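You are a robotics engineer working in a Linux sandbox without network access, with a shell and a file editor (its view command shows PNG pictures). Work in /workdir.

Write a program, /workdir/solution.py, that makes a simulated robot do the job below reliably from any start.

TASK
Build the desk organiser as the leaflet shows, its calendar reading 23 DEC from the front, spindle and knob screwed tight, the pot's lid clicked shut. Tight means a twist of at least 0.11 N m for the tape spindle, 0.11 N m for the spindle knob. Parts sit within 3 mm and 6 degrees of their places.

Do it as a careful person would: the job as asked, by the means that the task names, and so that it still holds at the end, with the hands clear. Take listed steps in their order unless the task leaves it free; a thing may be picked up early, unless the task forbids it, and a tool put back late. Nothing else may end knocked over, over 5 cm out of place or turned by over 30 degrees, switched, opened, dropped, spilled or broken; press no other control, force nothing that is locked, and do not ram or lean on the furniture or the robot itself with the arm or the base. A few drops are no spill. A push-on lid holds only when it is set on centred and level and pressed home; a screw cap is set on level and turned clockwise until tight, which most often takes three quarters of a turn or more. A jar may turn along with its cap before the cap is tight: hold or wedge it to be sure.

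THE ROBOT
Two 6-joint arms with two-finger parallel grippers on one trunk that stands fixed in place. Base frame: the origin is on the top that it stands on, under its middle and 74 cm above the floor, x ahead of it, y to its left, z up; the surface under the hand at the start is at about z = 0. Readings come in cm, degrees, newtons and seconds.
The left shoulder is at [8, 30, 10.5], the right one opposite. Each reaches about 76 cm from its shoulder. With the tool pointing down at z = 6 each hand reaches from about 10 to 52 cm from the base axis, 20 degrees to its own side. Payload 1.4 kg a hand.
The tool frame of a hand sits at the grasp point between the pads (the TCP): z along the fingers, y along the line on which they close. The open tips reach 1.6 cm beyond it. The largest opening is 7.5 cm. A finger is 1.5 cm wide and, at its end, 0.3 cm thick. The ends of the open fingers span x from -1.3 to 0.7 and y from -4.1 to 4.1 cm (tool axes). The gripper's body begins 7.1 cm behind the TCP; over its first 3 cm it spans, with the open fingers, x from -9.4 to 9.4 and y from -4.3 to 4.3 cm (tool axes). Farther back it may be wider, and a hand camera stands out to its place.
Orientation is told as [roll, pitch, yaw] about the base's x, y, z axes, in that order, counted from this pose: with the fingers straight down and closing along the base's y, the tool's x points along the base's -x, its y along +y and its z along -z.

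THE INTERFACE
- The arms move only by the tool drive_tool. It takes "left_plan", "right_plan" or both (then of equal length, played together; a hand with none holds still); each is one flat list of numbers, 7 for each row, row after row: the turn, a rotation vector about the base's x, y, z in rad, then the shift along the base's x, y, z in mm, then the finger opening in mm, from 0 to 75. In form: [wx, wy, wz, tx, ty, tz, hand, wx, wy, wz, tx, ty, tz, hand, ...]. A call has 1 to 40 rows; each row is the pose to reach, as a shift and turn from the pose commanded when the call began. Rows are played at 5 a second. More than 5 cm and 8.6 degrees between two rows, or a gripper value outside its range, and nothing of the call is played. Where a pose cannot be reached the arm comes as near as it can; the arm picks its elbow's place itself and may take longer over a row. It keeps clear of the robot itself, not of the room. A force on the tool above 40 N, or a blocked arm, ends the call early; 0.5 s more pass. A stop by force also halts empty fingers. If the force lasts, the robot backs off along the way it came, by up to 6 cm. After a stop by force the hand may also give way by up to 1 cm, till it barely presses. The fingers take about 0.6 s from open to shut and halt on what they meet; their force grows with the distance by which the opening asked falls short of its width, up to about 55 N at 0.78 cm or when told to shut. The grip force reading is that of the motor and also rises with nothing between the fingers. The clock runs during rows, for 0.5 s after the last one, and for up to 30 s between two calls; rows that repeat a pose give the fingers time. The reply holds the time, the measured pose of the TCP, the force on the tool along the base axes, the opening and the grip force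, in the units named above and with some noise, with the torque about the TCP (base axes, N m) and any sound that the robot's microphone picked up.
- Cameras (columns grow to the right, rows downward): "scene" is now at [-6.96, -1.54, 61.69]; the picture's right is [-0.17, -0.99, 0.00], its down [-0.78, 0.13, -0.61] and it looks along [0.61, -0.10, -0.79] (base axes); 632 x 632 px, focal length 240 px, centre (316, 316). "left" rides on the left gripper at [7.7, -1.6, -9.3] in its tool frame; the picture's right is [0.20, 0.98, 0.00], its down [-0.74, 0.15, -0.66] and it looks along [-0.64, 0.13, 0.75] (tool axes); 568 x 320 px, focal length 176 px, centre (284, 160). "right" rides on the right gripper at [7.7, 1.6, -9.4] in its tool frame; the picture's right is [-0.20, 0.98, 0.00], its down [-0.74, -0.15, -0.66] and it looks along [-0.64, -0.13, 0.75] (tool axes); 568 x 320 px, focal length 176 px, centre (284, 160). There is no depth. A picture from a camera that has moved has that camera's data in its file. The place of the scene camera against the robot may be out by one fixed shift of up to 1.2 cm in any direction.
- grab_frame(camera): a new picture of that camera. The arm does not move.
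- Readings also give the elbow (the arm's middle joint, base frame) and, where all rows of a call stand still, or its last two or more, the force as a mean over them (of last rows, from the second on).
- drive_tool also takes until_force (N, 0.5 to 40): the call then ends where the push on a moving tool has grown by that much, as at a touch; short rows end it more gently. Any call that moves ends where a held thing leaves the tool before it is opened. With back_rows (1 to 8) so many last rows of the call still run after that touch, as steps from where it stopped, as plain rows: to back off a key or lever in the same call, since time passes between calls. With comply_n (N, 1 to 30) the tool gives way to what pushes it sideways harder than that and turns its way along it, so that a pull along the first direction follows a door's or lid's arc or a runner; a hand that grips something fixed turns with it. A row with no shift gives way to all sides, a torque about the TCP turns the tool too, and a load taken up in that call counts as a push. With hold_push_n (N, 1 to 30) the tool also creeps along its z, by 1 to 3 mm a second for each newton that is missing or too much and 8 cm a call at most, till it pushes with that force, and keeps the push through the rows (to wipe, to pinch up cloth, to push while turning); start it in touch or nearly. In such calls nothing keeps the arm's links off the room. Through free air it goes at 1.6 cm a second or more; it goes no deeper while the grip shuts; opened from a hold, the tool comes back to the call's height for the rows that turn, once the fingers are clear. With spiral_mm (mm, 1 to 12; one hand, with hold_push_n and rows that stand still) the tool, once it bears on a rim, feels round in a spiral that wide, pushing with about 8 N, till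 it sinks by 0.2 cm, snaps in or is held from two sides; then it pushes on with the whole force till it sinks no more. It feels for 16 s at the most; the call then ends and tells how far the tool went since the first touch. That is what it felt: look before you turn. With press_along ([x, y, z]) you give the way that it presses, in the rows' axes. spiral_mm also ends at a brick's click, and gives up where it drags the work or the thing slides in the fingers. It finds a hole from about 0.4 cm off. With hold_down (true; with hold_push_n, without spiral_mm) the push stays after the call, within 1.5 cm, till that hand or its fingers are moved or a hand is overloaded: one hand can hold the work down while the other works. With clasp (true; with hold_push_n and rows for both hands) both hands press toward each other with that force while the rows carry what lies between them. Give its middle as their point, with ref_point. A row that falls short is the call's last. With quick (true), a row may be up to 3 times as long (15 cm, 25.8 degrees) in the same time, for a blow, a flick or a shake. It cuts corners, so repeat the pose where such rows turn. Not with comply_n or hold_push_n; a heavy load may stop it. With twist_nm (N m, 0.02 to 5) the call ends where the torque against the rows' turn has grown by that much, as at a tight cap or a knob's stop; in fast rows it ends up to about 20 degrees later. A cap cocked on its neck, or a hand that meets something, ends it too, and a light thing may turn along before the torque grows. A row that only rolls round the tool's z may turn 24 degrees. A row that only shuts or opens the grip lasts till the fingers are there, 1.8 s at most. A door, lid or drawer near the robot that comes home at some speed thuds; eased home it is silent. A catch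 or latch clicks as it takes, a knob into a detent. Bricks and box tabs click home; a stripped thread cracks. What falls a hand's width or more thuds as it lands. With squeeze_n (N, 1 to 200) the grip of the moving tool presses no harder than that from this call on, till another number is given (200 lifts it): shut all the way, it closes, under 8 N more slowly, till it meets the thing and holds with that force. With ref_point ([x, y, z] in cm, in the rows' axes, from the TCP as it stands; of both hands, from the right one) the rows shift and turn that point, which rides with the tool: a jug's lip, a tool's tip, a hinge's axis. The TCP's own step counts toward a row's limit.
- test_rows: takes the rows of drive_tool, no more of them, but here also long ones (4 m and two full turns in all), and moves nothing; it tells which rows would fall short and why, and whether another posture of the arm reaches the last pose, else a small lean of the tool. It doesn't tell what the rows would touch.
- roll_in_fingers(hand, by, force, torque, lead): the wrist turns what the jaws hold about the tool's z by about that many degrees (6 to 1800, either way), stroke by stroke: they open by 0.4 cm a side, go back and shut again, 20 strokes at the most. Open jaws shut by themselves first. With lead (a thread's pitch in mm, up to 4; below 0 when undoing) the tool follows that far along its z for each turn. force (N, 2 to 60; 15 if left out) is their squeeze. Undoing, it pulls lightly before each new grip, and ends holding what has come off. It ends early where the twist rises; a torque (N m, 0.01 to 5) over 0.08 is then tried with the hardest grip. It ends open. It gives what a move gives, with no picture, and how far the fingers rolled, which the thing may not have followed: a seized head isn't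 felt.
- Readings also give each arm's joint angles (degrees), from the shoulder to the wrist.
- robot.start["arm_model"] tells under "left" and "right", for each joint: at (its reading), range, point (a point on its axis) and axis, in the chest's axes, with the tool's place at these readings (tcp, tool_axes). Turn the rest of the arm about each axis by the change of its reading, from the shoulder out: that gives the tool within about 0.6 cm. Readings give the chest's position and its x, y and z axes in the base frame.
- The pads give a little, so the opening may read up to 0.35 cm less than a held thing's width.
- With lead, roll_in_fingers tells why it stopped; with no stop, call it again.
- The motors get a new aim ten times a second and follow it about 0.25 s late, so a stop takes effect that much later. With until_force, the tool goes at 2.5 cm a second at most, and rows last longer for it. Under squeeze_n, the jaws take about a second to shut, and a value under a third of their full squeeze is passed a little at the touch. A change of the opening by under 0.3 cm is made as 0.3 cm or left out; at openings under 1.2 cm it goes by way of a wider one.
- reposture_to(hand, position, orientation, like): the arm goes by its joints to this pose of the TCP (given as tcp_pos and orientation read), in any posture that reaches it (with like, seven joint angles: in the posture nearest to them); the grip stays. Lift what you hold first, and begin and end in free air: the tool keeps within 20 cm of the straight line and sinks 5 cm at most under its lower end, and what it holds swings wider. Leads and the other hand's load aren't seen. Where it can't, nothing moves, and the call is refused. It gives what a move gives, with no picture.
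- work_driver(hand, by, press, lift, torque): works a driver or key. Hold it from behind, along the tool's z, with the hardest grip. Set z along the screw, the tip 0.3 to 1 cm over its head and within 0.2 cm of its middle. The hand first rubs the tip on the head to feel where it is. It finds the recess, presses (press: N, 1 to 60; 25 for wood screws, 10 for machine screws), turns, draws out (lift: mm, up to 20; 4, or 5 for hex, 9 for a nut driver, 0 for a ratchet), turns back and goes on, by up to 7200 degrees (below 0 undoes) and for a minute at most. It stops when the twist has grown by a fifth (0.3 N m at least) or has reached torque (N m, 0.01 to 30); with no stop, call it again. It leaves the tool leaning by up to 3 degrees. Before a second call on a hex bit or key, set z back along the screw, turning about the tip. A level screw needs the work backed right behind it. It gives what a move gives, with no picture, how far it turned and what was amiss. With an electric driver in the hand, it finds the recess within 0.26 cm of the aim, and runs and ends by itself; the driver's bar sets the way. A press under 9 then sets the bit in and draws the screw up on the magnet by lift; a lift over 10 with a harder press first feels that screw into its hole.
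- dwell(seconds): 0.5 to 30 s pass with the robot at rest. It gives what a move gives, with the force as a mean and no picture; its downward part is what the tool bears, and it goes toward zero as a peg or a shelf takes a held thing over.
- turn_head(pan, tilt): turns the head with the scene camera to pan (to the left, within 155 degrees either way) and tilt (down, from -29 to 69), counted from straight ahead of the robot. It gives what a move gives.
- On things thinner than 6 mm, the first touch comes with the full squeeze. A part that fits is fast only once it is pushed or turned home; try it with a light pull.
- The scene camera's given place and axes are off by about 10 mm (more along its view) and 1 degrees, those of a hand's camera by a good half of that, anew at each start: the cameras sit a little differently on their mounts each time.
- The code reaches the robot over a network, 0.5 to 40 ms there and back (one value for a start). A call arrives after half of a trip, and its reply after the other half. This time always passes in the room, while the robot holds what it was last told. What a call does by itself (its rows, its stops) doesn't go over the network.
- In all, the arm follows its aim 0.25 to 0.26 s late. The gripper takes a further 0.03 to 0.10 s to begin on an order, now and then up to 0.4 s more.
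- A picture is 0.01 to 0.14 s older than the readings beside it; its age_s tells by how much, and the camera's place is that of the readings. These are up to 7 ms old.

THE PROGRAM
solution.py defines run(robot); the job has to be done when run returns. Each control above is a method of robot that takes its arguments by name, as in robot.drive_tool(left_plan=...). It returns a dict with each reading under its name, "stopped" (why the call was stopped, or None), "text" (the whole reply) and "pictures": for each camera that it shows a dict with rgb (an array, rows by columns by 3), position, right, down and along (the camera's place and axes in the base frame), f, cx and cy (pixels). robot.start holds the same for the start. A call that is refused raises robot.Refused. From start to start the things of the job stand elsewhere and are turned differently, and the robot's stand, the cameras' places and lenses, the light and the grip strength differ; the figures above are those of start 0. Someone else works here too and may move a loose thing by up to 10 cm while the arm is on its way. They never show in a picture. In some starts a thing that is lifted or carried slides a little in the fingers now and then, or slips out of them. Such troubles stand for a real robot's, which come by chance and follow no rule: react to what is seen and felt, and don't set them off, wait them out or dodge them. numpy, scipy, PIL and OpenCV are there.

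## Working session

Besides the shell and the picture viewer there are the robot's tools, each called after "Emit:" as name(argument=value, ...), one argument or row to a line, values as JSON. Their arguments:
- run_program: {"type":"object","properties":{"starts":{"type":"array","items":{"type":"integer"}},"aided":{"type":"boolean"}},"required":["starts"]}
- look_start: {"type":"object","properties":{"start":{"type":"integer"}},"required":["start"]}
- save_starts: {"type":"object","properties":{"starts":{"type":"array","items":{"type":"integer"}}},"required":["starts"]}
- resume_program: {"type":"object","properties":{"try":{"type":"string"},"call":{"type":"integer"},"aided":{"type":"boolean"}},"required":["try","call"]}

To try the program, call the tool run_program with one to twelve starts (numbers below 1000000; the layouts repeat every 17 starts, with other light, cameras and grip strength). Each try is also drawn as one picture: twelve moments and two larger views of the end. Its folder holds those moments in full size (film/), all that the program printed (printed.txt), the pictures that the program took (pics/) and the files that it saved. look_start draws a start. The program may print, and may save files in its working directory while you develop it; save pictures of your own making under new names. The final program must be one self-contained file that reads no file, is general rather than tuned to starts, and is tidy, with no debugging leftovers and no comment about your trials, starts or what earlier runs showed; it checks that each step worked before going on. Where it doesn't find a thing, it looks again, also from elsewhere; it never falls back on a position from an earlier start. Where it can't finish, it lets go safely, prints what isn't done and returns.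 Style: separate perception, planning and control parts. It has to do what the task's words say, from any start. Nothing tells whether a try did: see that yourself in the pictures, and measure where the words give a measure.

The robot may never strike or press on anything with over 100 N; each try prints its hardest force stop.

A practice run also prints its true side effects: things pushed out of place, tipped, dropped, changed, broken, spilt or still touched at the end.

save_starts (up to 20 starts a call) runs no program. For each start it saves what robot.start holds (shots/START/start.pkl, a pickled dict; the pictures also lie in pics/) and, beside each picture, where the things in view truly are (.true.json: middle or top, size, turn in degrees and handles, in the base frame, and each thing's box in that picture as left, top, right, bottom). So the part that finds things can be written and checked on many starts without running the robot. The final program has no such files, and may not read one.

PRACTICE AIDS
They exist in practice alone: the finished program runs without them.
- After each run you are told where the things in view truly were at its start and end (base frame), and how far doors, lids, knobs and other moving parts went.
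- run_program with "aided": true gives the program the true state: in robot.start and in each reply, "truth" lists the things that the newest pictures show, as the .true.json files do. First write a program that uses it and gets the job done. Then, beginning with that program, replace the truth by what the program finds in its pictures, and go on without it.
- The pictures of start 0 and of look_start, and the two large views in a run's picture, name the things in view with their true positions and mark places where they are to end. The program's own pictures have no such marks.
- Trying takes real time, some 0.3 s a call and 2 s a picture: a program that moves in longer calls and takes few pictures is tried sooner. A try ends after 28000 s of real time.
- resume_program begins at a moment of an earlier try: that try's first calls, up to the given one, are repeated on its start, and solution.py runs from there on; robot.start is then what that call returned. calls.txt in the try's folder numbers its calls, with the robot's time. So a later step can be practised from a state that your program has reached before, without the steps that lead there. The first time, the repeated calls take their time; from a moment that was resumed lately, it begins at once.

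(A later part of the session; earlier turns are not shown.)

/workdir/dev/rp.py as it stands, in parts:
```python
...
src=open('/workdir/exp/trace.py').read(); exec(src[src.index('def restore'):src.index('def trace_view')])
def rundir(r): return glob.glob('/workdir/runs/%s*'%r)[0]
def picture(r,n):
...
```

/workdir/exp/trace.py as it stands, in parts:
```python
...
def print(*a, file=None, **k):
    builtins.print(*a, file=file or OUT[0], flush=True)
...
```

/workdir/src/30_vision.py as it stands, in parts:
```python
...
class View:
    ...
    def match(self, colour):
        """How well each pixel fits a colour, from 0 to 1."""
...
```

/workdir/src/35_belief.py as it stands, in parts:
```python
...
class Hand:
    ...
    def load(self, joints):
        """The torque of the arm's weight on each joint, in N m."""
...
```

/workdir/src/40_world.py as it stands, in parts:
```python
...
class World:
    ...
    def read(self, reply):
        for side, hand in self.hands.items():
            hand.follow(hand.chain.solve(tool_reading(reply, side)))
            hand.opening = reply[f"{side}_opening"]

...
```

Emit:
run_program(
  starts=[2,5,7,16],
)

```text
start 2: the program crashed; ended at 3548 s after 1298 calls; force stops 0; side effects: none; picture: runs/011_start2/film.png
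truly, at the start (base frame, cm): organiser base middle [29.1, -16.0, 1.5], turned -92.0 degrees; letter divider middle [34.3, 31.9, 2.9], turned -94.0 degrees; letter divider middle [23.1, 32.7, 3.7], turned -94.0 degrees; letter divider middle [39.9, 31.5, 4.4], turned -94.0 degrees; letter divider middle [28.7, 32.3, 5.2], turned -94.0 degrees; pencil cup middle [42.6, -48.9, 5.3], turned -136.0 degrees; pencil cup middle [25.1, -55.4, 4.6], turned -170.0 degrees; pencil cup middle [42.3, -37.3, 3.8], turned 160.0 degrees; date cube middle [48.6, 34.5, 1.8], turned 27.0 degrees; date cube middle [30.0, 19.2, 3.4], turned -4.0 degrees; month bar middle [22.5, 19.8, 3.1], turned -94.0 degrees; clip pot middle [31.5, -39.2, 2.4], turned 90.0 degrees; tape roll middle [22.3, -66.0, 0.8], turned -159.0 degrees; tape roll middle [23.7, -40.5, 1.6], turned 90.0 degrees; tape roll middle [23.7, -48.5, 1.6], turned 90.0 degrees; clip pot lid middle [31.5, -45.4, 2.1], turned 90.0 degrees
truly, at the end (base frame, cm): organiser base middle [27.5, -15.8, 1.5], turned -100.0 degrees; letter divider middle [34.5, 31.9, 2.9], turned -94.0 degrees; letter divider middle [23.3, 32.7, 3.7], turned -94.0 degrees; letter divider middle [40.1, 31.5, 4.4], turned -94.0 degrees; letter divider middle [29.1, 2.4, 1.7], turned 85.0 degrees; pencil cup middle [42.6, -48.9, 5.3], turned -136.0 degrees; pencil cup middle [25.1, -55.4, 4.6], turned -170.0 degrees; pencil cup middle [42.3, -37.3, 3.8], turned 160.0 degrees; date cube middle [28.8, -4.2, 3.8], turned -96.0 degrees; date cube middle [23.2, 21.0, 5.7], turned -94.0 degrees; month bar middle [22.8, 19.7, 3.1], turned -94.0 degrees; clip pot middle [22.8, -21.6, 3.0], turned -108.0 degrees; tape roll middle [21.8, -27.5, 2.8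], turned -120.0 degrees; tape roll middle [21.9, -27.5, 4.3], turned 91.0 degrees; tape roll middle [21.9, -27.6, 5.8], turned 100.0 degrees; clip pot lid middle [22.8, -21.6, 5.3], turned -118.0 degrees
divider; 711 S there is no way to take the white divider to its place; 711 S there is no way to take the white divider to its place; 711 S there is no way to take the white divider to its place; 711 S there is no way to take the white divider to its place; 711 S there is no way to take the white divider to its place; 711 S there is no way to take the white divider to its place; 711 G white divider; 764 S something has moved; 826 S the month bar was not found; 891 S the month bar was not found; 957 S the month bar was not found; 1020 S the month bar was not found; 1086 S the month bar was not found; 1086 G month bar
Traceback (most recent call last):
  File "solution.py", line 2157, in run
    if RESUME is None and ONLY is None: return real_run(spy)
                                               ~~~~~~~~^^^^^
  File "solution.py", line 2086, in run
    job.install(job.world.things[kind.name])
    ~~~~~~~~~~~^^^^^^^^^^^^^^^^^^^^^^^^^^^^^
  File "solution.py", line 2072, in install
    self.fitter.advance(part)
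    ~~~~~~~~~~~~~~~~~~~^^^^^^
  File "solution.py", line 2040, in advance
    return fasten(self.grip(part, move), part, move)
  File "solution.py", line 2025, in click
    self.let_go(arm, part, move.width + 2 * PICK_GAP)
    ~~~~~~~~~~~^^^^^^^^^^^^^^^^^^^^^^^^^^^^^^^^^^^^^^
  File "solution.py", line 1940, in let_go
    self.scout.look(arm.side)
    ~~~~~~~~~~~~~~~^^^^^^^^^^
  File "solution.py", line 1828, in look
    view = self.take(camera)
  File "solution.py", line 1825, in take
    return self.world.see(camera, self.robot.grab_frame(camera=camera)["pictures"][camera])
           ~~~~~~~~~~~~~~^^^^^^^^^^^^^^^^^^^^^^^^^^^^^^^^^^^^^^^^^^^^^^^^^^^^^^^^^^^^^^^^^^
  File "solution.py", line 1173, in see
    for thing in sorted(self.known(), key=lambda t: (t is not self.base, not t.fixture, -t.seen)):
                        ~~~~~~~~~~^^
  File "solution.py", line 1113, in known
    return [thing for thing in self.things.values() if thing.known]
                                                       ^^^^^^^^^^^
  File "solution.py", line 976, in known
    return self.placed and (not self.seated or self.parent.known)
                                               ^^^^^^^^^^^^^^^^^
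AttributeError: 'NoneType' object has no attribute 'known'

start 5: the program crashed; ended at 1029 s after 421 calls; force stops 1, the hardest at 40 N; side effects: none; picture: runs/011_start5/film.png
truly, at the start (base frame, cm): organiser base middle [31.0, -16.0, 1.5], turned -83.0 degrees; letter divider middle [32.7, 32.7, 2.9], turned -88.0 degrees; letter divider middle [21.5, 32.4, 3.7], turned -88.0 degrees; letter divider middle [38.3, 32.9, 4.4], turned -88.0 degrees; letter divider middle [27.1, 32.6, 5.2], turned -88.0 degrees; pencil cup middle [21.2, -55.0, 5.3], turned -9.0 degrees; pencil cup middle [39.4, -52.0, 4.6], turned 158.0 degrees; pencil cup middle [37.6, -38.8, 3.8], turned 108.0 degrees; date cube middle [36.6, 25.1, 3.4], turned 96.0 degrees; date cube middle [29.8, 19.6, 3.4], turned 2.0 degrees; month bar middle [22.3, 19.4, 3.1], turned -88.0 degrees; clip pot middle [28.3, -38.9, 2.4], turned 90.0 degrees; tape roll middle [20.4, -65.8, 0.8], turned -42.0 degrees; tape roll middle [20.1, -48.3, 1.6], turned 178.0 degrees; tape roll middle [38.9, -65.1, 0.8], turned 131.0 degrees; clip pot lid middle [28.3, -45.1, 2.1], turned 90.0 degrees
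truly, at the end (base frame, cm): organiser base middle [30.9, -16.2, 1.5], turned -84.0 degrees; letter divider middle [24.9, -6.3, 3.3], turned -84.0 degrees; letter divider middle [28.1, -5.9, 4.1], turned 96.0 degrees; letter divider middle [31.4, -5.7, 4.8], turned 96.0 degrees; letter divider middle [34.5, -5.2, 5.6], turned 96.0 degrees; pencil cup middle [21.2, -55.0, 5.3], turned -9.0 degrees; pencil cup middle [39.4, -52.0, 4.6], turned 158.0 degrees; pencil cup middle [37.6, -38.8, 3.8], turned 108.0 degrees; date cube middle [28.8, -13.6, 3.3], turned -84.0 degrees; date cube middle [29.7, 19.6, 3.4], turned 2.0 degrees; month bar middle [25.4, -16.1, 2.2], turned -84.0 degrees; clip pot middle [28.0, -38.9, 2.4], turned 88.0 degrees; tape roll middle [28.7, -29.1, 2.8], turned 23.0 degrees; tape roll middle [28.7, -29.1, 4.3], turned 132.0 degrees; tape roll middle [28.7, -29.1, 5.8], turned -82.0 degrees; clip pot lid middle [28.0, -38.9, 4.7], turned -157.0 degrees
ts place; 365 S there is no way to take the orange cube to its place; 365 S there is no way to take the orange cube to its place; 365 S there is no way to take the orange cube to its place; 365 S there is no way to take the orange cube to its place; 365 G orange cube; 385 S there is no way to take the pot to its place; 385 S there is no way to take the pot to its place; 385 S there is no way to take the pot to its place; 385 S there is no way to take the pot to its place; 385 S there is no way to take the pot to its place; 385 S there is no way to take the pot to its place; 385 G pot; 388 S the lid was not made out
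Traceback (most recent call last):
  File "solution.py", line 2157, in run
    if RESUME is None and ONLY is None: return real_run(spy)
                                               ~~~~~~~~^^^^^
  File "solution.py", line 2086, in run
    job.install(job.world.things[kind.name])
    ~~~~~~~~~~~^^^^^^^^^^^^^^^^^^^^^^^^^^^^^
  File "solution.py", line 2072, in install
    self.fitter.advance(part)
    ~~~~~~~~~~~~~~~~~~~^^^^^^
  File "solution.py", line 2040, in advance
    return fasten(self.grip(part, move), part, move)
  File "solution.py", line 2025, in click
    self.let_go(arm, part, move.width + 2 * PICK_GAP)
    ~~~~~~~~~~~^^^^^^^^^^^^^^^^^^^^^^^^^^^^^^^^^^^^^^
  File "solution.py", line 1940, in let_go
    self.scout.look(arm.side)
    ~~~~~~~~~~~~~~~^^^^^^^^^^
  File "solution.py", line 1828, in look
    view = self.take(camera)
  File "solution.py", line 1825, in take
    return self.world.see(camera, self.robot.grab_frame(camera=camera)["pictures"][camera])
           ~~~~~~~~~~~~~~^^^^^^^^^^^^^^^^^^^^^^^^^^^^^^^^^^^^^^^^^^^^^^^^^^^^^^^^^^^^^^^^^^
  File "solution.py", line 1173, in see
    for thing in sorted(self.known(), key=lambda t: (t is not self.base, not t.fixture, -t.seen)):
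                        ~~~~~~~~~~^^
  File "solution.py", line 1113, in known
    return [thing for thing in self.things.values() if thing.known]
                                                       ^^^^^^^^^^^
  File "solution.py", line 976, in known
    return self.placed and (not self.seated or self.parent.known)
                                               ^^^^^^^^^^^^^^^^^
AttributeError: 'NoneType' object has no attribute 'known'

start 7: the program ran to its end; ended at 4386 s after 1815 calls; force stops 1, the hardest at 40 N; side effects: none; picture: runs/011_start7/film.png
truly, at the start (base frame, cm): organiser base middle [26.2, -15.9, 1.5], turned -96.0 degrees; letter divider middle [29.3, 32.0, 2.9], turned -90.0 degrees; letter divider middle [18.1, 32.0, 3.7], turned -90.0 degrees; letter divider middle [34.9, 32.0, 4.4], turned -90.0 degrees; letter divider middle [23.7, 32.0, 5.2], turned -90.0 degrees; pencil cup middle [32.4, -48.0, 5.3], turned 90.0 degrees; pencil cup middle [32.5, -40.0, 3.8], turned 90.0 degrees; date cube middle [42.6, 25.0, 1.8], turned 57.0 degrees; date cube middle [26.0, 19.0, 3.4], turned 0.0 degrees; month bar middle [18.5, 19.0, 3.1], turned -90.0 degrees; clip pot middle [24.7, -38.7, 2.4], turned 90.0 degrees; tape roll middle [19.1, -65.7, 0.8], turned -166.0 degrees; tape roll middle [29.1, -65.8, 0.8], turned 123.0 degrees; tape roll middle [16.0, -46.6, 1.6], turned -177.0 degrees; clip pot lid middle [24.6, -44.9, 2.1], turned 90.0 degrees; tape spindle middle [24.6, -51.1, 3.8], turned 90.0 degrees
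truly, at the end (base frame, cm): organiser base middle [26.1, -16.5, 1.5], turned -96.0 degrees; letter divider middle [22.4, -5.6, 3.3], turned -96.0 degrees; letter divider middle [18.1, 32.1, 3.7], turned -90.0 degrees; letter divider middle [34.9, 32.0, 4.4], turned -90.0 degrees; letter divider middle [37.8, -7.4, 1.4], turned 85.0 degrees; pencil cup middle [30.0, -15.5, 5.9], turned 48.0 degrees; pencil cup middle [29.4, -21.5, 5.2], turned -10.0 degrees; pencil cup middle [28.8, -27.7, 4.4], turned 94.0 degrees; date cube middle [20.3, 26.0, 3.4], turned 13.0 degrees; date cube middle [18.7, 18.5, 5.7], turned -89.0 degrees; month bar middle [18.5, 19.0, 3.1], turned -90.0 degrees; clip pot middle [21.8, -22.7, 3.0], turned 134.0 degrees; tape roll middle [21.2, -28.7, 2.8], turned 0.0 degrees; tape roll middle [21.3, -28.6, 4.3], turned -93.0 degrees; tape roll middle [21.3, -28.6, 5.8], turned 169.0 degrees; clip pot lid middle [21.8, -22.7, 5.3], turned -175.0 degrees
er to its place; 261 G orange divider; 261 S there is no way to take the yellow divider to its place; 261 S there is no way to take the yellow divider to its place; 261 S there is no way to take the yellow divider to its place; 261 S there is no way to take the yellow divider to its place; 261 S there is no way to take the yellow divider to its place; 261 S there is no way to take the yellow divider to its place; 261 G yellow divider; 278 S something has moved; 339 S something has moved; 404 S the month bar was not found; 472 S the month bar was not found; 541 S the month bar was not found; 610 S the month bar was not found; 678 S the month bar was not found; 678 G month bar; 978 S the lid was not found; 1041 S the lid was not found; 1105 S the lid was not found; 1167 S the lid was not found;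 1229 S the lid was not found; 1229 G lid; 1376 S something has moved; 1587 S something has moved

start 16: the program crashed; ended at 947 s after 376 calls; force stops 0; side effects: og lid is still touched; picture: runs/011_start16/film.png
truly, at the start (base frame, cm): organiser base middle [30.8, -15.4, 1.5], turned -94.0 degrees; letter divider middle [34.3, 32.0, 2.9], turned -90.0 degrees; letter divider middle [23.1, 32.0, 3.7], turned -90.0 degrees; letter divider middle [39.9, 32.0, 4.4], turned -90.0 degrees; letter divider middle [28.7, 32.0, 5.2], turned -90.0 degrees; pencil cup middle [40.7, -57.7, 5.3], turned -130.0 degrees; pencil cup middle [29.8, -66.0, 3.8], turned 105.0 degrees; pencil cup middle [45.4, -48.1, 3.4], turned 32.0 degrees; date cube middle [37.7, 24.1, 3.4], turned 6.0 degrees; date cube middle [31.0, 19.0, 3.4], turned 0.0 degrees; month bar middle [23.5, 19.0, 3.1], turned -90.0 degrees; clip pot middle [30.8, -38.7, 2.4], turned 92.0 degrees; tape roll middle [23.7, -56.3, 1.6], turned 92.0 degrees; tape roll middle [23.0, -40.4, 1.6], turned 92.0 degrees; tape roll middle [20.3, -47.3, 1.6], turned -122.0 degrees; clip pot lid middle [31.0, -44.9, 2.1], turned 92.0 degrees
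truly, at the end (base frame, cm): organiser base middle [31.7, -15.6, 1.5], turned -100.0 degrees; letter divider middle [28.8, -4.5, 3.3], turned -100.0 degrees; letter divider middle [31.9, -5.0, 4.1], turned 80.0 degrees; letter divider middle [35.0, -5.5, 4.8], turned 80.0 degrees; letter divider middle [38.2, -6.1, 5.6], turned 80.0 degrees; pencil cup middle [40.6, -57.7, 5.3], turned -130.0 degrees; pencil cup middle [29.8, -66.0, 3.8], turned 105.0 degrees; pencil cup middle [45.4, -48.1, 3.4], turned 31.0 degrees; date cube middle [30.3, -12.5, 3.5], turned -100.0 degrees; date cube middle [30.9, 19.0, 3.4], turned 0.0 degrees; month bar middle [26.4, -14.0, 2.2], turned -100.0 degrees; clip pot middle [30.7, -38.5, 2.4], turned 92.0 degrees; tape roll middle [26.0, -27.3, 2.8], turned 152.0 degrees; tape roll middle [26.0, -27.4, 4.3], turned -119.0 degrees; tape roll middle [26.0, -27.4, 5.8], turned 158.0 degrees; clip pot lid middle [30.7, -38.5, 4.7], turned 161.0 degrees
way to take the orange cube to its place; 331 S there is no way to take the orange cube to its place; 331 S there is no way to take the orange cube to its place; 331 S there is no way to take the orange cube to its place; 331 S there is no way to take the orange cube to its place; 331 G orange cube; 348 S there is no way to take the pot to its place; 348 S there is no way to take the pot to its place; 348 S there is no way to take the pot to its place; 348 S there is no way to take the pot to its place; 348 S there is no way to take the pot to its place; 348 S there is no way to take the pot to its place; 348 G pot
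Traceback (most recent call last):
  File "solution.py", line 2157, in run
    if RESUME is None and ONLY is None: return real_run(spy)
                                               ~~~~~~~~^^^^^
  File "solution.py", line 2086, in run
    job.install(job.world.things[kind.name])
    ~~~~~~~~~~~^^^^^^^^^^^^^^^^^^^^^^^^^^^^^
  File "solution.py", line 2072, in install
    self.fitter.advance(part)
    ~~~~~~~~~~~~~~~~~~~^^^^^^
  File "solution.py", line 2040, in advance
    return fasten(self.grip(part, move), part, move)
  File "solution.py", line 2025, in click
    self.let_go(arm, part, move.width + 2 * PICK_GAP)
    ~~~~~~~~~~~^^^^^^^^^^^^^^^^^^^^^^^^^^^^^^^^^^^^^^
  File "solution.py", line 1940, in let_go
    self.scout.look(arm.side)
    ~~~~~~~~~~~~~~~^^^^^^^^^^
  File "solution.py", line 1828, in look
    view = self.take(camera)
  File "solution.py", line 1825, in take
    return self.world.see(camera, self.robot.grab_frame(camera=camera)["pictures"][camera])
           ~~~~~~~~~~~~~~^^^^^^^^^^^^^^^^^^^^^^^^^^^^^^^^^^^^^^^^^^^^^^^^^^^^^^^^^^^^^^^^^^
  File "solution.py", line 1173, in see
    for thing in sorted(self.known(), key=lambda t: (t is not self.base, not t.fixture, -t.seen)):
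                        ~~~~~~~~~~^^
  File "solution.py", line 1113, in known
    return [thing for thing in self.things.values() if thing.known]
                                                       ^^^^^^^^^^^
  File "solution.py", line 976, in known
    return self.placed and (not self.seated or self.parent.known)
                                               ^^^^^^^^^^^^^^^^^
AttributeError: 'NoneType' object has no attribute 'known'
```

```bash
cd /workdir; grep -vE "^  (settle|look [0-9]+ (left|right) $)" runs/011_start16/log.txt | cut -c1-230 | awk 'NR>22' | uniq | head -170
```

```text
  held True True [-0.08 -0.02  3.12] 0.21
  look 35 right month bar:illegible, yellow cup:illegible
  held True True [-0.02 -0.05  1.36] 0.22
  aim [-0.02 -0.05  1.36] [-0.03 -0.22  0.23]
  probe 0.9 [ 0.02 -0.02  0.65]
  look 37 right month bar:illegible, yellow cup:illegible
  held True True [ 0.01 -0.05  0.67] 0.2
  turned 129.5 True 108.54
  look 40 right month bar:illegible, yellow cup:illegible
  stroke True [ 0.01 -0.    0.64] [ 29.16 -15.9    0.03] -94.25
  turned 235.14 True 108.73
  look 44 right month bar:illegible, yellow cup:illegible
  stroke True [0.02 0.   0.57] [ 29.17 -15.93   0.03] -94.3
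  turned 234.61 True 108.17
  look 48 right month bar:illegible, yellow cup:illegible
  stroke True [0.02 0.   0.5 ] [ 29.11 -15.94   0.03] -94.39
  turned 234.98 True 107.58
  look 52 right month bar:illegible, yellow cup:illegible
  stroke True [0.03 0.   0.43] [ 29.09 -15.97   0.03] -94.44
  turned 235.11 True 107.61
  look 56 right month bar:illegible, yellow cup:illegible
  stroke True [0.03 0.01 0.36] [ 29.04 -15.99   0.03] -94.54
  turned 235.01 True 107.36
  look 60 right month bar:illegible, yellow cup:illegible
  stroke True [0.03 0.01 0.29] [ 29.05 -16.01   0.03] -94.57
  turned 234.33 True 106.42
  look 64 right month bar:illegible, yellow cup:illegible
  stroke True [0.03 0.01 0.23] [ 29.02 -16.03   0.03] -94.58
  turned 234.68 True 105.81
  look 68 right month bar:illegible, yellow cup:illegible
  stroke True [0.03 0.01 0.15] [ 28.99 -16.05   0.03] -94.72
  turned 234.62 True 104.56
  look 72 right month bar:illegible, yellow cup:illegible
  stroke True [0.03 0.01 0.1 ] [ 28.99 -16.06   0.04] -94.74
   > 74 drive_tool {'twist_nm': 0.15} t 225.0 F [-1.6, 0.9, -0.5] grip 2.52 14.2 STOP ['stopped in row 23 (right hand): the torque grew by the amount asked; the commanded pose is now the measured one']
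  turned 165.02 False 39.31
  look 76 right month bar:illegible, yellow cup:illegible
  stroke True [ 0.02 -0.    0.04] [ 29.03 -16.02   0.04] -94.64
   > 78 drive_tool {'twist_nm': 0.19} t 230.8 F [0.5, 0.9, -0.4] grip 2.48 16.0 STOP ['stopped in row 3 (right hand): the torque grew by the amount asked; the commanded pose is now the measured one']
  turned 9.11 False 1.66
  look 80 right month bar:illegible, yellow cup:illegible
  released True [ 0.01 -0.01  0.03] 0.21
MOVE call 80 cpu 11 pink roll right [ 21.5 -56.8   2.6] lean0 yaw-60 -> [ 24.4 -28.3   3.7] lean0 yaw5 seat
  look 82 right month bar:illegible, yellow cup:illegible
  pick pink roll seen True [-0.01  0.01  0.  ] [-0.07 -0.01 -0.  ]
  gripped 4.49 4.6
  look 87 right month bar:illegible, yellow cup:illegible
  held True True [ 0.   -0.01  7.39] 0.62
  look 89 right month bar:illegible, yellow cup:illegible
  held True True [-0.1   0.04  5.54] 0.28
  aim [ 0.   -0.03  5.3 ] [-0.01 -0.13 -0.24]
  probe 5.0 [ 0.01 -0.07  4.38]
  look 92 right month bar:illegible, yellow cup:illegible
  held True True [-0.03 -0.07  4.38] 0.15
  down [-0.06 -0.04 -0.03]
  look 95 right month bar:illegible, yellow cup:illegible
  released True [-0.05 -0.06 -0.03] 0.54
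MOVE call 95 cpu 14 green roll right [ 21.1 -40.8   2.8] lean0 yaw0 -> [ 24.4 -28.3   5.5] lean0 yaw15 seat
  look 97 right month bar:illegible, yellow cup:illegible
  pick green roll seen True [-0. -0. -0.] [-0.03 -0.01  0.  ]
  gripped 4.49 4.6
  look 103 right month bar:illegible, yellow cup:illegible
  held True True [-0.04 -0.05  5.59] 0.96
  look 105 right month bar:illegible, yellow cup:illegible
  held True True [-0.11  0.01  4.08] 0.19
  aim [0.   0.02 3.91] [ 0.25 -0.11 -0.17]
  probe 3.5 [ 0.03 -0.07  2.84]
  look 108 right month bar:illegible, yellow cup:illegible
  held True True [-0.03 -0.06  2.84] 0.26
  down [-0.05 -0.02  0.01]
  look 111 right month bar:illegible, yellow cup:illegible
  released True [-0.01 -0.01  0.  ] 0.05
MOVE call 111 cpu 17 blue roll right [ 18.3 -47.6   2.8] lean1 yaw-120 -> [ 24.4 -28.3   7. ] lean0 yaw-5 seat
  look 113 right month bar:illegible, yellow cup:illegible
  pick blue roll seen True [-0.01  0.01  0.01] [ 0.06  0.01 -0.  ]
  gripped 4.52 4.6
  look 118 right month bar:illegible, yellow cup:illegible
  held True True [-0.02 -0.01  3.84] 0.86
  look 120 right month bar:illegible, yellow cup:illegible
  held True True [-0.   -0.09  2.36] 0.61
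  aim [ 0.   -0.    2.38] [-0.07 -0.05 -0.11]
  probe 2.0 [-0.01 -0.02  1.5 ]
  look 123 right month bar:illegible, yellow cup:illegible
  held True True [ 0.02 -0.02  1.51] 0.21
  down [-0.07  0.01  0.01]
  look 126 right month bar:illegible, yellow cup:illegible
  released True [-0.06 -0.01  0.02] 0.14
MOVE call 126 cpu 18 knob right [ 29.4 -57.9   2.7] lean0 yaw60 -> [ 24.4 -28.3   8.7] lean0 yaw15 seat
  look 128 right month bar:illegible, yellow cup:illegible
  pick knob seen True [-0.    0.01  0.  ] [ 0.    0.01 -0.  ]
  gripped 3.3 3.3
  look 133 right month bar:illegible, yellow cup:illegible
  held True True [-0.07  0.11  3.16] 0.43
  look 135 right month bar:illegible, yellow cup:illegible
  held True True [-0.01  0.04  1.43] 0.14
  aim [-0.01  0.04  1.43] [ 0.03  0.13 -0.27]
  probe 0.9 [ 0.04 -0.03  0.7 ]
  look 137 right month bar:illegible, yellow cup:illegible
  held True True [ 0.01 -0.04  0.73] 0.17
   > 138 drive_tool {'hold_push_n': 8, 'press_along': [0, 0, -1], 'spiral_mm': 3} t 347.0 F [-1.1, -0.3, 11.6] grip 3.3 21.6  ['the right tool went since the first touch: [0.0, 0.01, -0.23]']
  felt [-0.05  0.    0.39]
  look 139 right month bar:illegible, yellow cup:illegible
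  held True True [-0.03  0.03  0.58] 0.54
  turned 129.91 True 109.91
  look 142 right month bar:illegible, yellow cup:illegible
  stroke True [-0.01 -0.04  0.66] [ 29.08 -16.05   0.06] -94.65
  look 145 right month bar:illegible, yellow cup:illegible
  released True [-0.04 -0.07  0.66] 0.44
MOVE call 145 cpu 20 knob right [ 24.4 -28.3   9.4] lean0 yaw4 -> [ 24.5 -28.3   8.7] lean0 yaw15 seat
  look 147 right month bar:illegible, yellow cup:illegible
  pick knob seen True [0.02 0.   0.03] [-0.   -0.16  0.05]
  gripped 3.3 3.3
  look 153 right month bar:illegible, yellow cup:illegible
  held True False [0.03 0.11 3.19] 4.33
  look 155 right month bar:illegible, yellow cup:illegible
  held True True [ 0.29 -0.47  1.78] 0.91
  aim [ 0.08 -0.07  1.26] [ 0.01  0.14 -0.01]
  probe 0.9 [ 0.04 -0.04  0.93]
  look 160 right month bar:illegible, yellow cup:illegible
  held True True [ 0.11 -0.1   0.9 ] 0.59
   > 161 drive_tool {'hold_push_n': 8, 'press_along': [0, 0, -1], 'spiral_mm': 3} t 400.3 F [-0.4, -4.5, 8.2] grip 3.26 20.6  ['the right tool went since the first touch: [0.02, 0.02, -0.23]']
  felt [ 0.07 -0.04  0.58]
  look 162 right month bar:illegible, yellow cup:illegible
  held True True [ 0.07 -0.    0.79] 0.68
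  look 164 right month bar:illegible, yellow cup:illegible
  held True True [ 0.08 -0.01  0.8 ] 0.67
  aim [-0.13 -0.22  1.09] [-0.2   0.52  0.08]
  probe 0.9 [-0.06 -0.24  0.79]
  look 169 right month bar:illegible, yellow cup:illegible
  held True True [-0.   -0.22  0.79] 0.5
   > 170 drive_tool {'hold_push_n': 8, 'press_along': [0, 0, -1], 'spiral_mm': 3} t 424.3 F [-2.3, -5.0, 5.9] grip 3.26 21.6  ['the right tool went since the first touch: [0.04, 0.02, -0.21]']
  felt [-0.08 -0.26  0.53]
  look 171 right month bar:illegible, yellow cup:illegible
  held True True [-0.04 -0.08  0.61] 4.07
  turned 130.82 True 114.02
  look 174 right month bar:illegible, yellow cup:illegible
  stroke True [-0.01 -0.04  0.61] [ 28.89 -16.09   0.07] -94.91
  turned 234.5 True 109.22
  look 178 right month bar:illegible, yellow cup:illegible
  stroke True [-0.01 -0.04  0.57] [ 28.68 -16.08   0.07] -95.67
  turned 234.43 True 108.24
  look 182 right month bar:illegible, yellow cup:illegible
  stroke True [-0.01 -0.04  0.5 ] [ 28.68 -16.12   0.07] -95.53
  turned 234.28 True 106.56
  look 186 right month bar:illegible, yellow cup:illegible
  stroke True [-0.01 -0.04  0.44] [ 28.7  -16.13   0.07] -95.51
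  turned 234.6 True 105.46
  look 190 right month bar:illegible, yellow cup:illegible
  stroke True [-0.01 -0.03  0.38] [ 28.7  -16.15   0.07] -95.44
  turned 234.72 True 104.9
  look 194 right month bar:illegible, yellow cup:illegible
  stroke True [-0.01 -0.03  0.32] [ 28.69 -16.19   0.07] -95.43
  turned 234.48 True 103.89
  look 198 right month bar:illegible, yellow cup:illegible
  stroke True [-0.01 -0.03  0.26] [ 28.69 -16.23   0.07] -95.38
  turned 234.9 True 102.93
  look 202 right month bar:illegible, yellow cup:illegible
  stroke True [-0.01 -0.03  0.19] [ 28.69 -16.25   0.07] -95.38
  turned 234.62 True 102.42
  look 206 right month bar:illegible, yellow cup:illegible
  stroke True [-0.01 -0.03  0.13] [ 28.67 -16.27   0.07] -95.46
   > 208 drive_tool {'twist_nm': 0.15} t 572.8 F [1.1, 0.1, 0.7] grip 3.3 15.2 STOP ['stopped in row 7 (right hand): the torque grew by the amount asked; the commanded pose is now the measured one']
  turned 36.9 False -69.53
  look 210 right month bar:illegible, yellow cup:illegible
  stroke True [-0.01 -0.03  0.11] [ 28.64 -16.31   0.07] -95.53
   > 212 drive_tool {'twist_nm': 0.19} t 579.0 F [1.1, 1.7, 1.4] grip 3.23 13.9 STOP ['stopped in row 3 (right hand): the torque grew by the amount asked; the commanded pose is now the measured one']
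  turned 8.39 False -101.38
  look 214 right month bar:illegible, yellow cup:illegible
  released True [-0.01 -0.03  0.1 ] 0.1
MOVE call 214 cpu 25 teal divider left [27.6 31.4  8.8] lean23 yaw90 -> [34.4 -6.2  9.1] lean23 yaw-96 seat
```

```bash
cd /workdir && cat > dev/lg.sh <<'E'
#!/bin/bash
# lg.sh RUN from to : compact log between calls
python3 - "$@" <<'P'
import sys,re,glob
t=open(glob.glob('/workdir/runs/%s*'%sys.argv[1])[0]+'/log.txt').read().split('\n'); a,b=int(sys.argv[2]),int(sys.argv[3]); drop=sys.argv[4].split(',') if len(sys.argv)>4 else ['settle','stroke','turned']
n=0; last=None; lastodd=None; line=''
for l in t:
    m=re.match(r'\s*(?:look|>|MOVE call) (\d+)',l)
    if m: n=int(m.group(1))
    if not a<=n<=b or not l.strip() or l.split()[0] in drop: continue
    l=re.sub(r'\s+',' ',l).strip().replace('[ ','[').replace(' ]',']').replace('True','T').replace('False','F').replace('; the commanded pose is now the measured one','').replace('drive_tool ','').replace("'press_along': [0, 0, -1], ",'')
    if l.startswith('look'):
        odd=','.join(x for x in ' '.join(l.split()[3:]).split(', ') if 'illeg' not in x or '?' in x or 'miss' in x)
        l='L%d%s'%(n,l.split()[2][0])+('('+odd+')' if odd!=lastodd and (odd or lastodd) else ''); lastodd=odd
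    if l==last: continue
    last=l
    if l.startswith('MOVE'): print(line); line=l
    else: line+=' | '+l
print(line)
P
E
chmod +x dev/lg.sh; dev/lg.sh 011_start16 214 400; python3 - <<'E'
import pickle
L=pickle.load(open('/workdir/runs/011_start16/log.pkl','rb'))
for n in (139,140,141,143,144): e=L[n-1]; print(n,e[0],{k:v for k,v in e[1].items() if 'plan' not in k},e[2].get('clock'),e[2].get('right_opening'),e[2].get('right_gripper_force'),e[2].get('right_tcp_pos'))
print(L[-2][2]['text']); print(L[-3][2]['text'][-400:])
E
```

```text
 | L214r | released T [-0.01 -0.03 0.1] 0.1
MOVE call 214 cpu 25 teal divider left [27.6 31.4 8.8] lean23 yaw90 -> [34.4 -6.2 9.1] lean23 yaw-96 seat | L217l | pick teal divider seen T [-0.01 0.02 0.01] [0.42 0.23 0.12] | gripped 0.54 0.6 | L223l | held T T [0.04 -0.09 3.52] 0.36 | L225l | held T T [-0.02 0.03 1.49] 0.52 | aim [-0.02 0.03 1.49] [0.27 0.26 -0.36] | probe 1.2 [-0.12 0.05 0.61] | L227l | held T T [0.04 -0. 0.62] 0.28 | down [-0.13 0.02 -0.03] | L230l | released T [-0.08 -0.04 -0.] 0.47
MOVE call 230 cpu 27 orange divider left [38.8 31.3 7.3] lean15 yaw90 -> [31.2 -6. 7.7] lean15 yaw-96 seat | L232l | pick orange divider seen T [-0.03 -0.01 0.01] [0.44 0.04 0.09] | gripped 0.54 0.6 | L238l | held T T [0.2 -0.09 3.37] 0.79 | L240l | held T T [0.02 -0.01 1.11] 0.94 | aim [-0.02 0.07 1.67] [-0.13 -0.01 -0.15] | probe 1.2 [0.03 -0.05 1.07] | L245l | held T T [0.13 0.04 1.06] 0.34 | > 246 {'hold_push_n': 8, 'spiral_mm': 3} t 664.5 F [-4.5, 0.9, 9.6] grip 0.54 22.5 ['the left tool went since the first touch: [0.1, -0.05, -0.18]'] | felt [0.17 0.35 -0.34] | L247l | held T T [0.51 0.1 -0.19] 6.59 | L249l | released F [0.51 0.1 -0.19] 6.6 | view orange divider [31.28 -6.58 4.47] left | L251l
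MOVE call 251 cpu 29 yellow divider left [21.9 31.6 5.8] lean7 yaw89 -> [29.2 -5.6 6.2] lean8 yaw-98 seat | L253l | pick yellow divider seen T [0. 0.01 -0.01] [0.16 -0. 0.05] | gripped 0.51 0.6 | L260l | held T T [0.1 -0.13 3.07] 0.74 | L262l | held T T [0.17 -0.01 1.41] 0.87 | aim [-0.04 -0.03 1.44] [-0.07 -0.06 0.12] | probe 1.2 [0.03 0.1 1.12] | L266l | held T T [0.23 0.09 1.1] 0.09 | > 267 {'hold_push_n': 8, 'spiral_mm': 3} t 718.2 F [-5.0, 3.9, 11.0] grip 0.54 24.5 ['the left tool went since the first touch: [0.06, -0.03, -0.09]'] | felt [-0.03 0.21 -0.34] | L268l | held T T [0.27 0.08 -0.25] 1.49 | L270l | released F [0.27 0.07 -0.25] 1.5 | view yellow divider [29.25 -5.89 3.64] left | L272l
MOVE call 272 cpu 30 yellow divider left [30.8 -5.6 6.3] lean18 yaw-101 -> [30.4 -5.3 6.7] lean15 yaw-100 seat | L274l | pick yellow divider seen T [0.1 0.05 0.16] [-0.54 -1.14 0.51] | gripped 0.54 0.6 | L280l | held T T [-0.02 0.07 2.9] 1.11 | L282l | held T T [0.1 -0.06 1.65] 0.59 | aim [-0.08 -0.02 1.66] [0.08 -0.04 -0.05] | probe 1.2 [0.09 -0.05 0.9] | L287l | held T T [0.26 -0.01 0.86] 0.19 | down [-0.01 0.03 0.8] | L290l | released F [-0.01 0.02 0.81] 0.8 | view yellow divider [30.37 -5.52 4.71] left | L292l
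MOVE call 292 cpu 32 white divider left [33.1 31.5 4.3] lean1 yaw-90 -> [27.2 -4.9 4.7] lean0 yaw-101 seat | L294l | pick white divider seen T [0.01 -0. 0.01] [0.31 -0.01 -0.08] | gripped 0.54 0.6 | L301l | held T T [0.48 -0.07 3.09] 0.3 | L303l | held T T [0.22 0.06 1.63] 0.48 | aim [0.02 0.04 1.48] [-0.04 -0.11 0.12] | probe 1.2 [0.05 0.08 1.04] | L308l | held T T [0.2 0.07 1.03] 0.61 | > 309 {'hold_push_n': 8, 'spiral_mm': 3} t 780.0 F [0.0, -1.2, -0.5] grip 0.54 28.2 STOP ['the left tool went since the first touch: [-0.09, 0.13, -1.12]', 'stopped in row 5 (left hand): it sank and bears again, or is held from two sides'] | felt [-0.1 0.02 -0.09] | L310l | held T T [0.11 -0.02 -0.16] 1.43 | L312l | released T [0.13 0.05 -0.2] 1.44
MOVE call 312 cpu 33 teal cube left [36.5 23.2 4.1] lean22 yaw96 -> [28.5 -13. 3.9] lean22 yaw-11 seat | L314l | pick teal cube seen T [0.03 0.03 0.01] [0.21 -0.05 0.13] | gripped 3.54 3.6 | L322l | held T T [0.1 -0.19 2.59] 0.76 | L324l | held T T [-0.15 0.05 1.05] 0.47 | aim [-0.01 0.06 0.68] [0. 0.01 0.08] | probe 0.5 [-0.06 0.02 -0.08] | L329l | held T T [-0.06 0.13 -0.03] 0.13 | L331l | released T [-0.05 0.1 -0.07] 0.8 | SETBACK there is no way to take the orange cube to its place | GAVE UP orange cube
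MOVE call 331 cpu 68 month bar left [21.8 19.1 4.4] lean15 yaw-90 -> [25. -13.9 3.7] lean15 yaw-101 seat | L333l | pick month bar seen T [0.16 0.35 0.19] [0.74 -0.29 0.41] | gripped 1.53 1.6 | L339l | held T T [0.08 -0.04 2.57] 1.05 | L341l | held T T [0.31 -0.02 1.41] 0.5 | aim [-0.03 0.13 1.06] [0.07 0.21 -0.1] | probe 0.6 [0.1 -0.07 -0.11] | L346l | held T T [0.24 -0.04 -0.1] 0.19 | L348l | released T [0.18 -0.06 -0.13] 0.33 | SETBACK there is no way to take the pot to its place | GAVE UP pot
MOVE call 348 cpu 124 lid right [29. -45.4 3.6] lean1 yaw-70 -> [28.9 -39.2 6.9] lean0 yaw-1 seat | L351r | pick lid seen T [0. -0. 0.] [-0. 0.01 -0.] | gripped 1.5 1.6 | L356r | held T T [0.12 0.01 2.56] 0.64 | L358r | held T T [-0.05 0.08 1.08] 0.25 | aim [-0. 0. 0.82] [0.13 0.15 -0.19] | probe 0.5 [0.01 -0.04 -0.03] | L362r | held T T [0. -0.04 -0.04] 0.14 | > 364 {'hold_push_n': 20, 'press_along': [0, 0, -1]} t 931.3 F [1.4, -0.4, 19.3] grip 1.43 55.6 ['heard: snap'] | L366r | released T [-0.13 0.03 -0.75] 1.03
MOVE call 366 cpu 125 lid right [28.9 -39.1 6.1] lean1 yaw-31 -> [28.9 -39.2 6.9] lean0 yaw29 seat | L368r | pick lid seen T [0.01 0.01 0.] [0.2 -0.03 -0.01] | gripped 1.46 1.6 | calls 376 cpu 125.810301377 {'drive_tool': 1229, 'grab_frame': 92}
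139 grab_frame {'camera': 'right'} None None None None
140 drive_tool {'twist_nm': 0.15} 355.0 3.3 20.8 [26.47, -28.08, 9.25]
141 drive_tool {'quick': True} 359.2 4.69 0.3 [26.16, -27.57, 7.98]
143 drive_tool {'squeeze_n': 18} 360.3 4.39 16.5 [26.11, -27.56, 8.01]
144 drive_tool {} 362.4 4.69 0.0 [26.32, -27.51, 11.36]
clock: 947.0
left_tcp_pos: [26.79, 43.81, 17.11]
left_orientation: [3.2, -5.6, 32.4]
left_wrist_force: [0.0, 0.5, 0.1]
left_torque: [0.0, -0.01, -0.01]
left_opening: 7.51
left_gripper_force: 0.0
left_joint angles: [-31.5, 0.4, 0.0, 93.0, 81.0, 93.3, 0.9]
left_elbow: [7.9, 31.2, 36.9]
right_tcp_pos: [30.93, -38.83, 6.11]
right_orientation: [1.6, -3.1, -32.8]
right_wrist_force: [-3.1, 1.2, 1.0]
right_torque: [0.01, 0.01, 0.0]
right_opening: 3.03
right_gripper_force: 0.1
right_joint angles: [-21.9, 6.4, 0.0, 112.1, 58.1, 89.0, 10.9]
right_elbow: [10.6, -31.8, 36.7]
right joints allow a turn about the tool's z of: [110.0, -130.0]
chest position: [-0.0, -0.0, 10.51]
chest axes: [[1.0, 0.0, 0.0], [0.0, 1.0, 0.0], [0.0, 0.0, 1.0]]
head pan, tilt: [-8.7, 61.0]
-1.27, 17.41]
right_torque: [-0.06, 0.34, -0.01]
right_opening: 1.43
right_gripper_force: 55.8
right_joint angles: [-21.9, 6.6, 0.0, 112.4, 57.7, 89.1, 10.8]
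right_elbow: [10.69, -31.93, 36.7]
right joints allow a turn about the tool's z of: [110.0, -130.0]
chest position: [-0.0, -0.0, 10.51]
chest axes: [[1.0, 0.0, 0.0002], [0.0, 1.0, -0.0003], [-0.0002, 0.0003, 1.0]]
head pan, tilt: [-8.7, 61.0]
```

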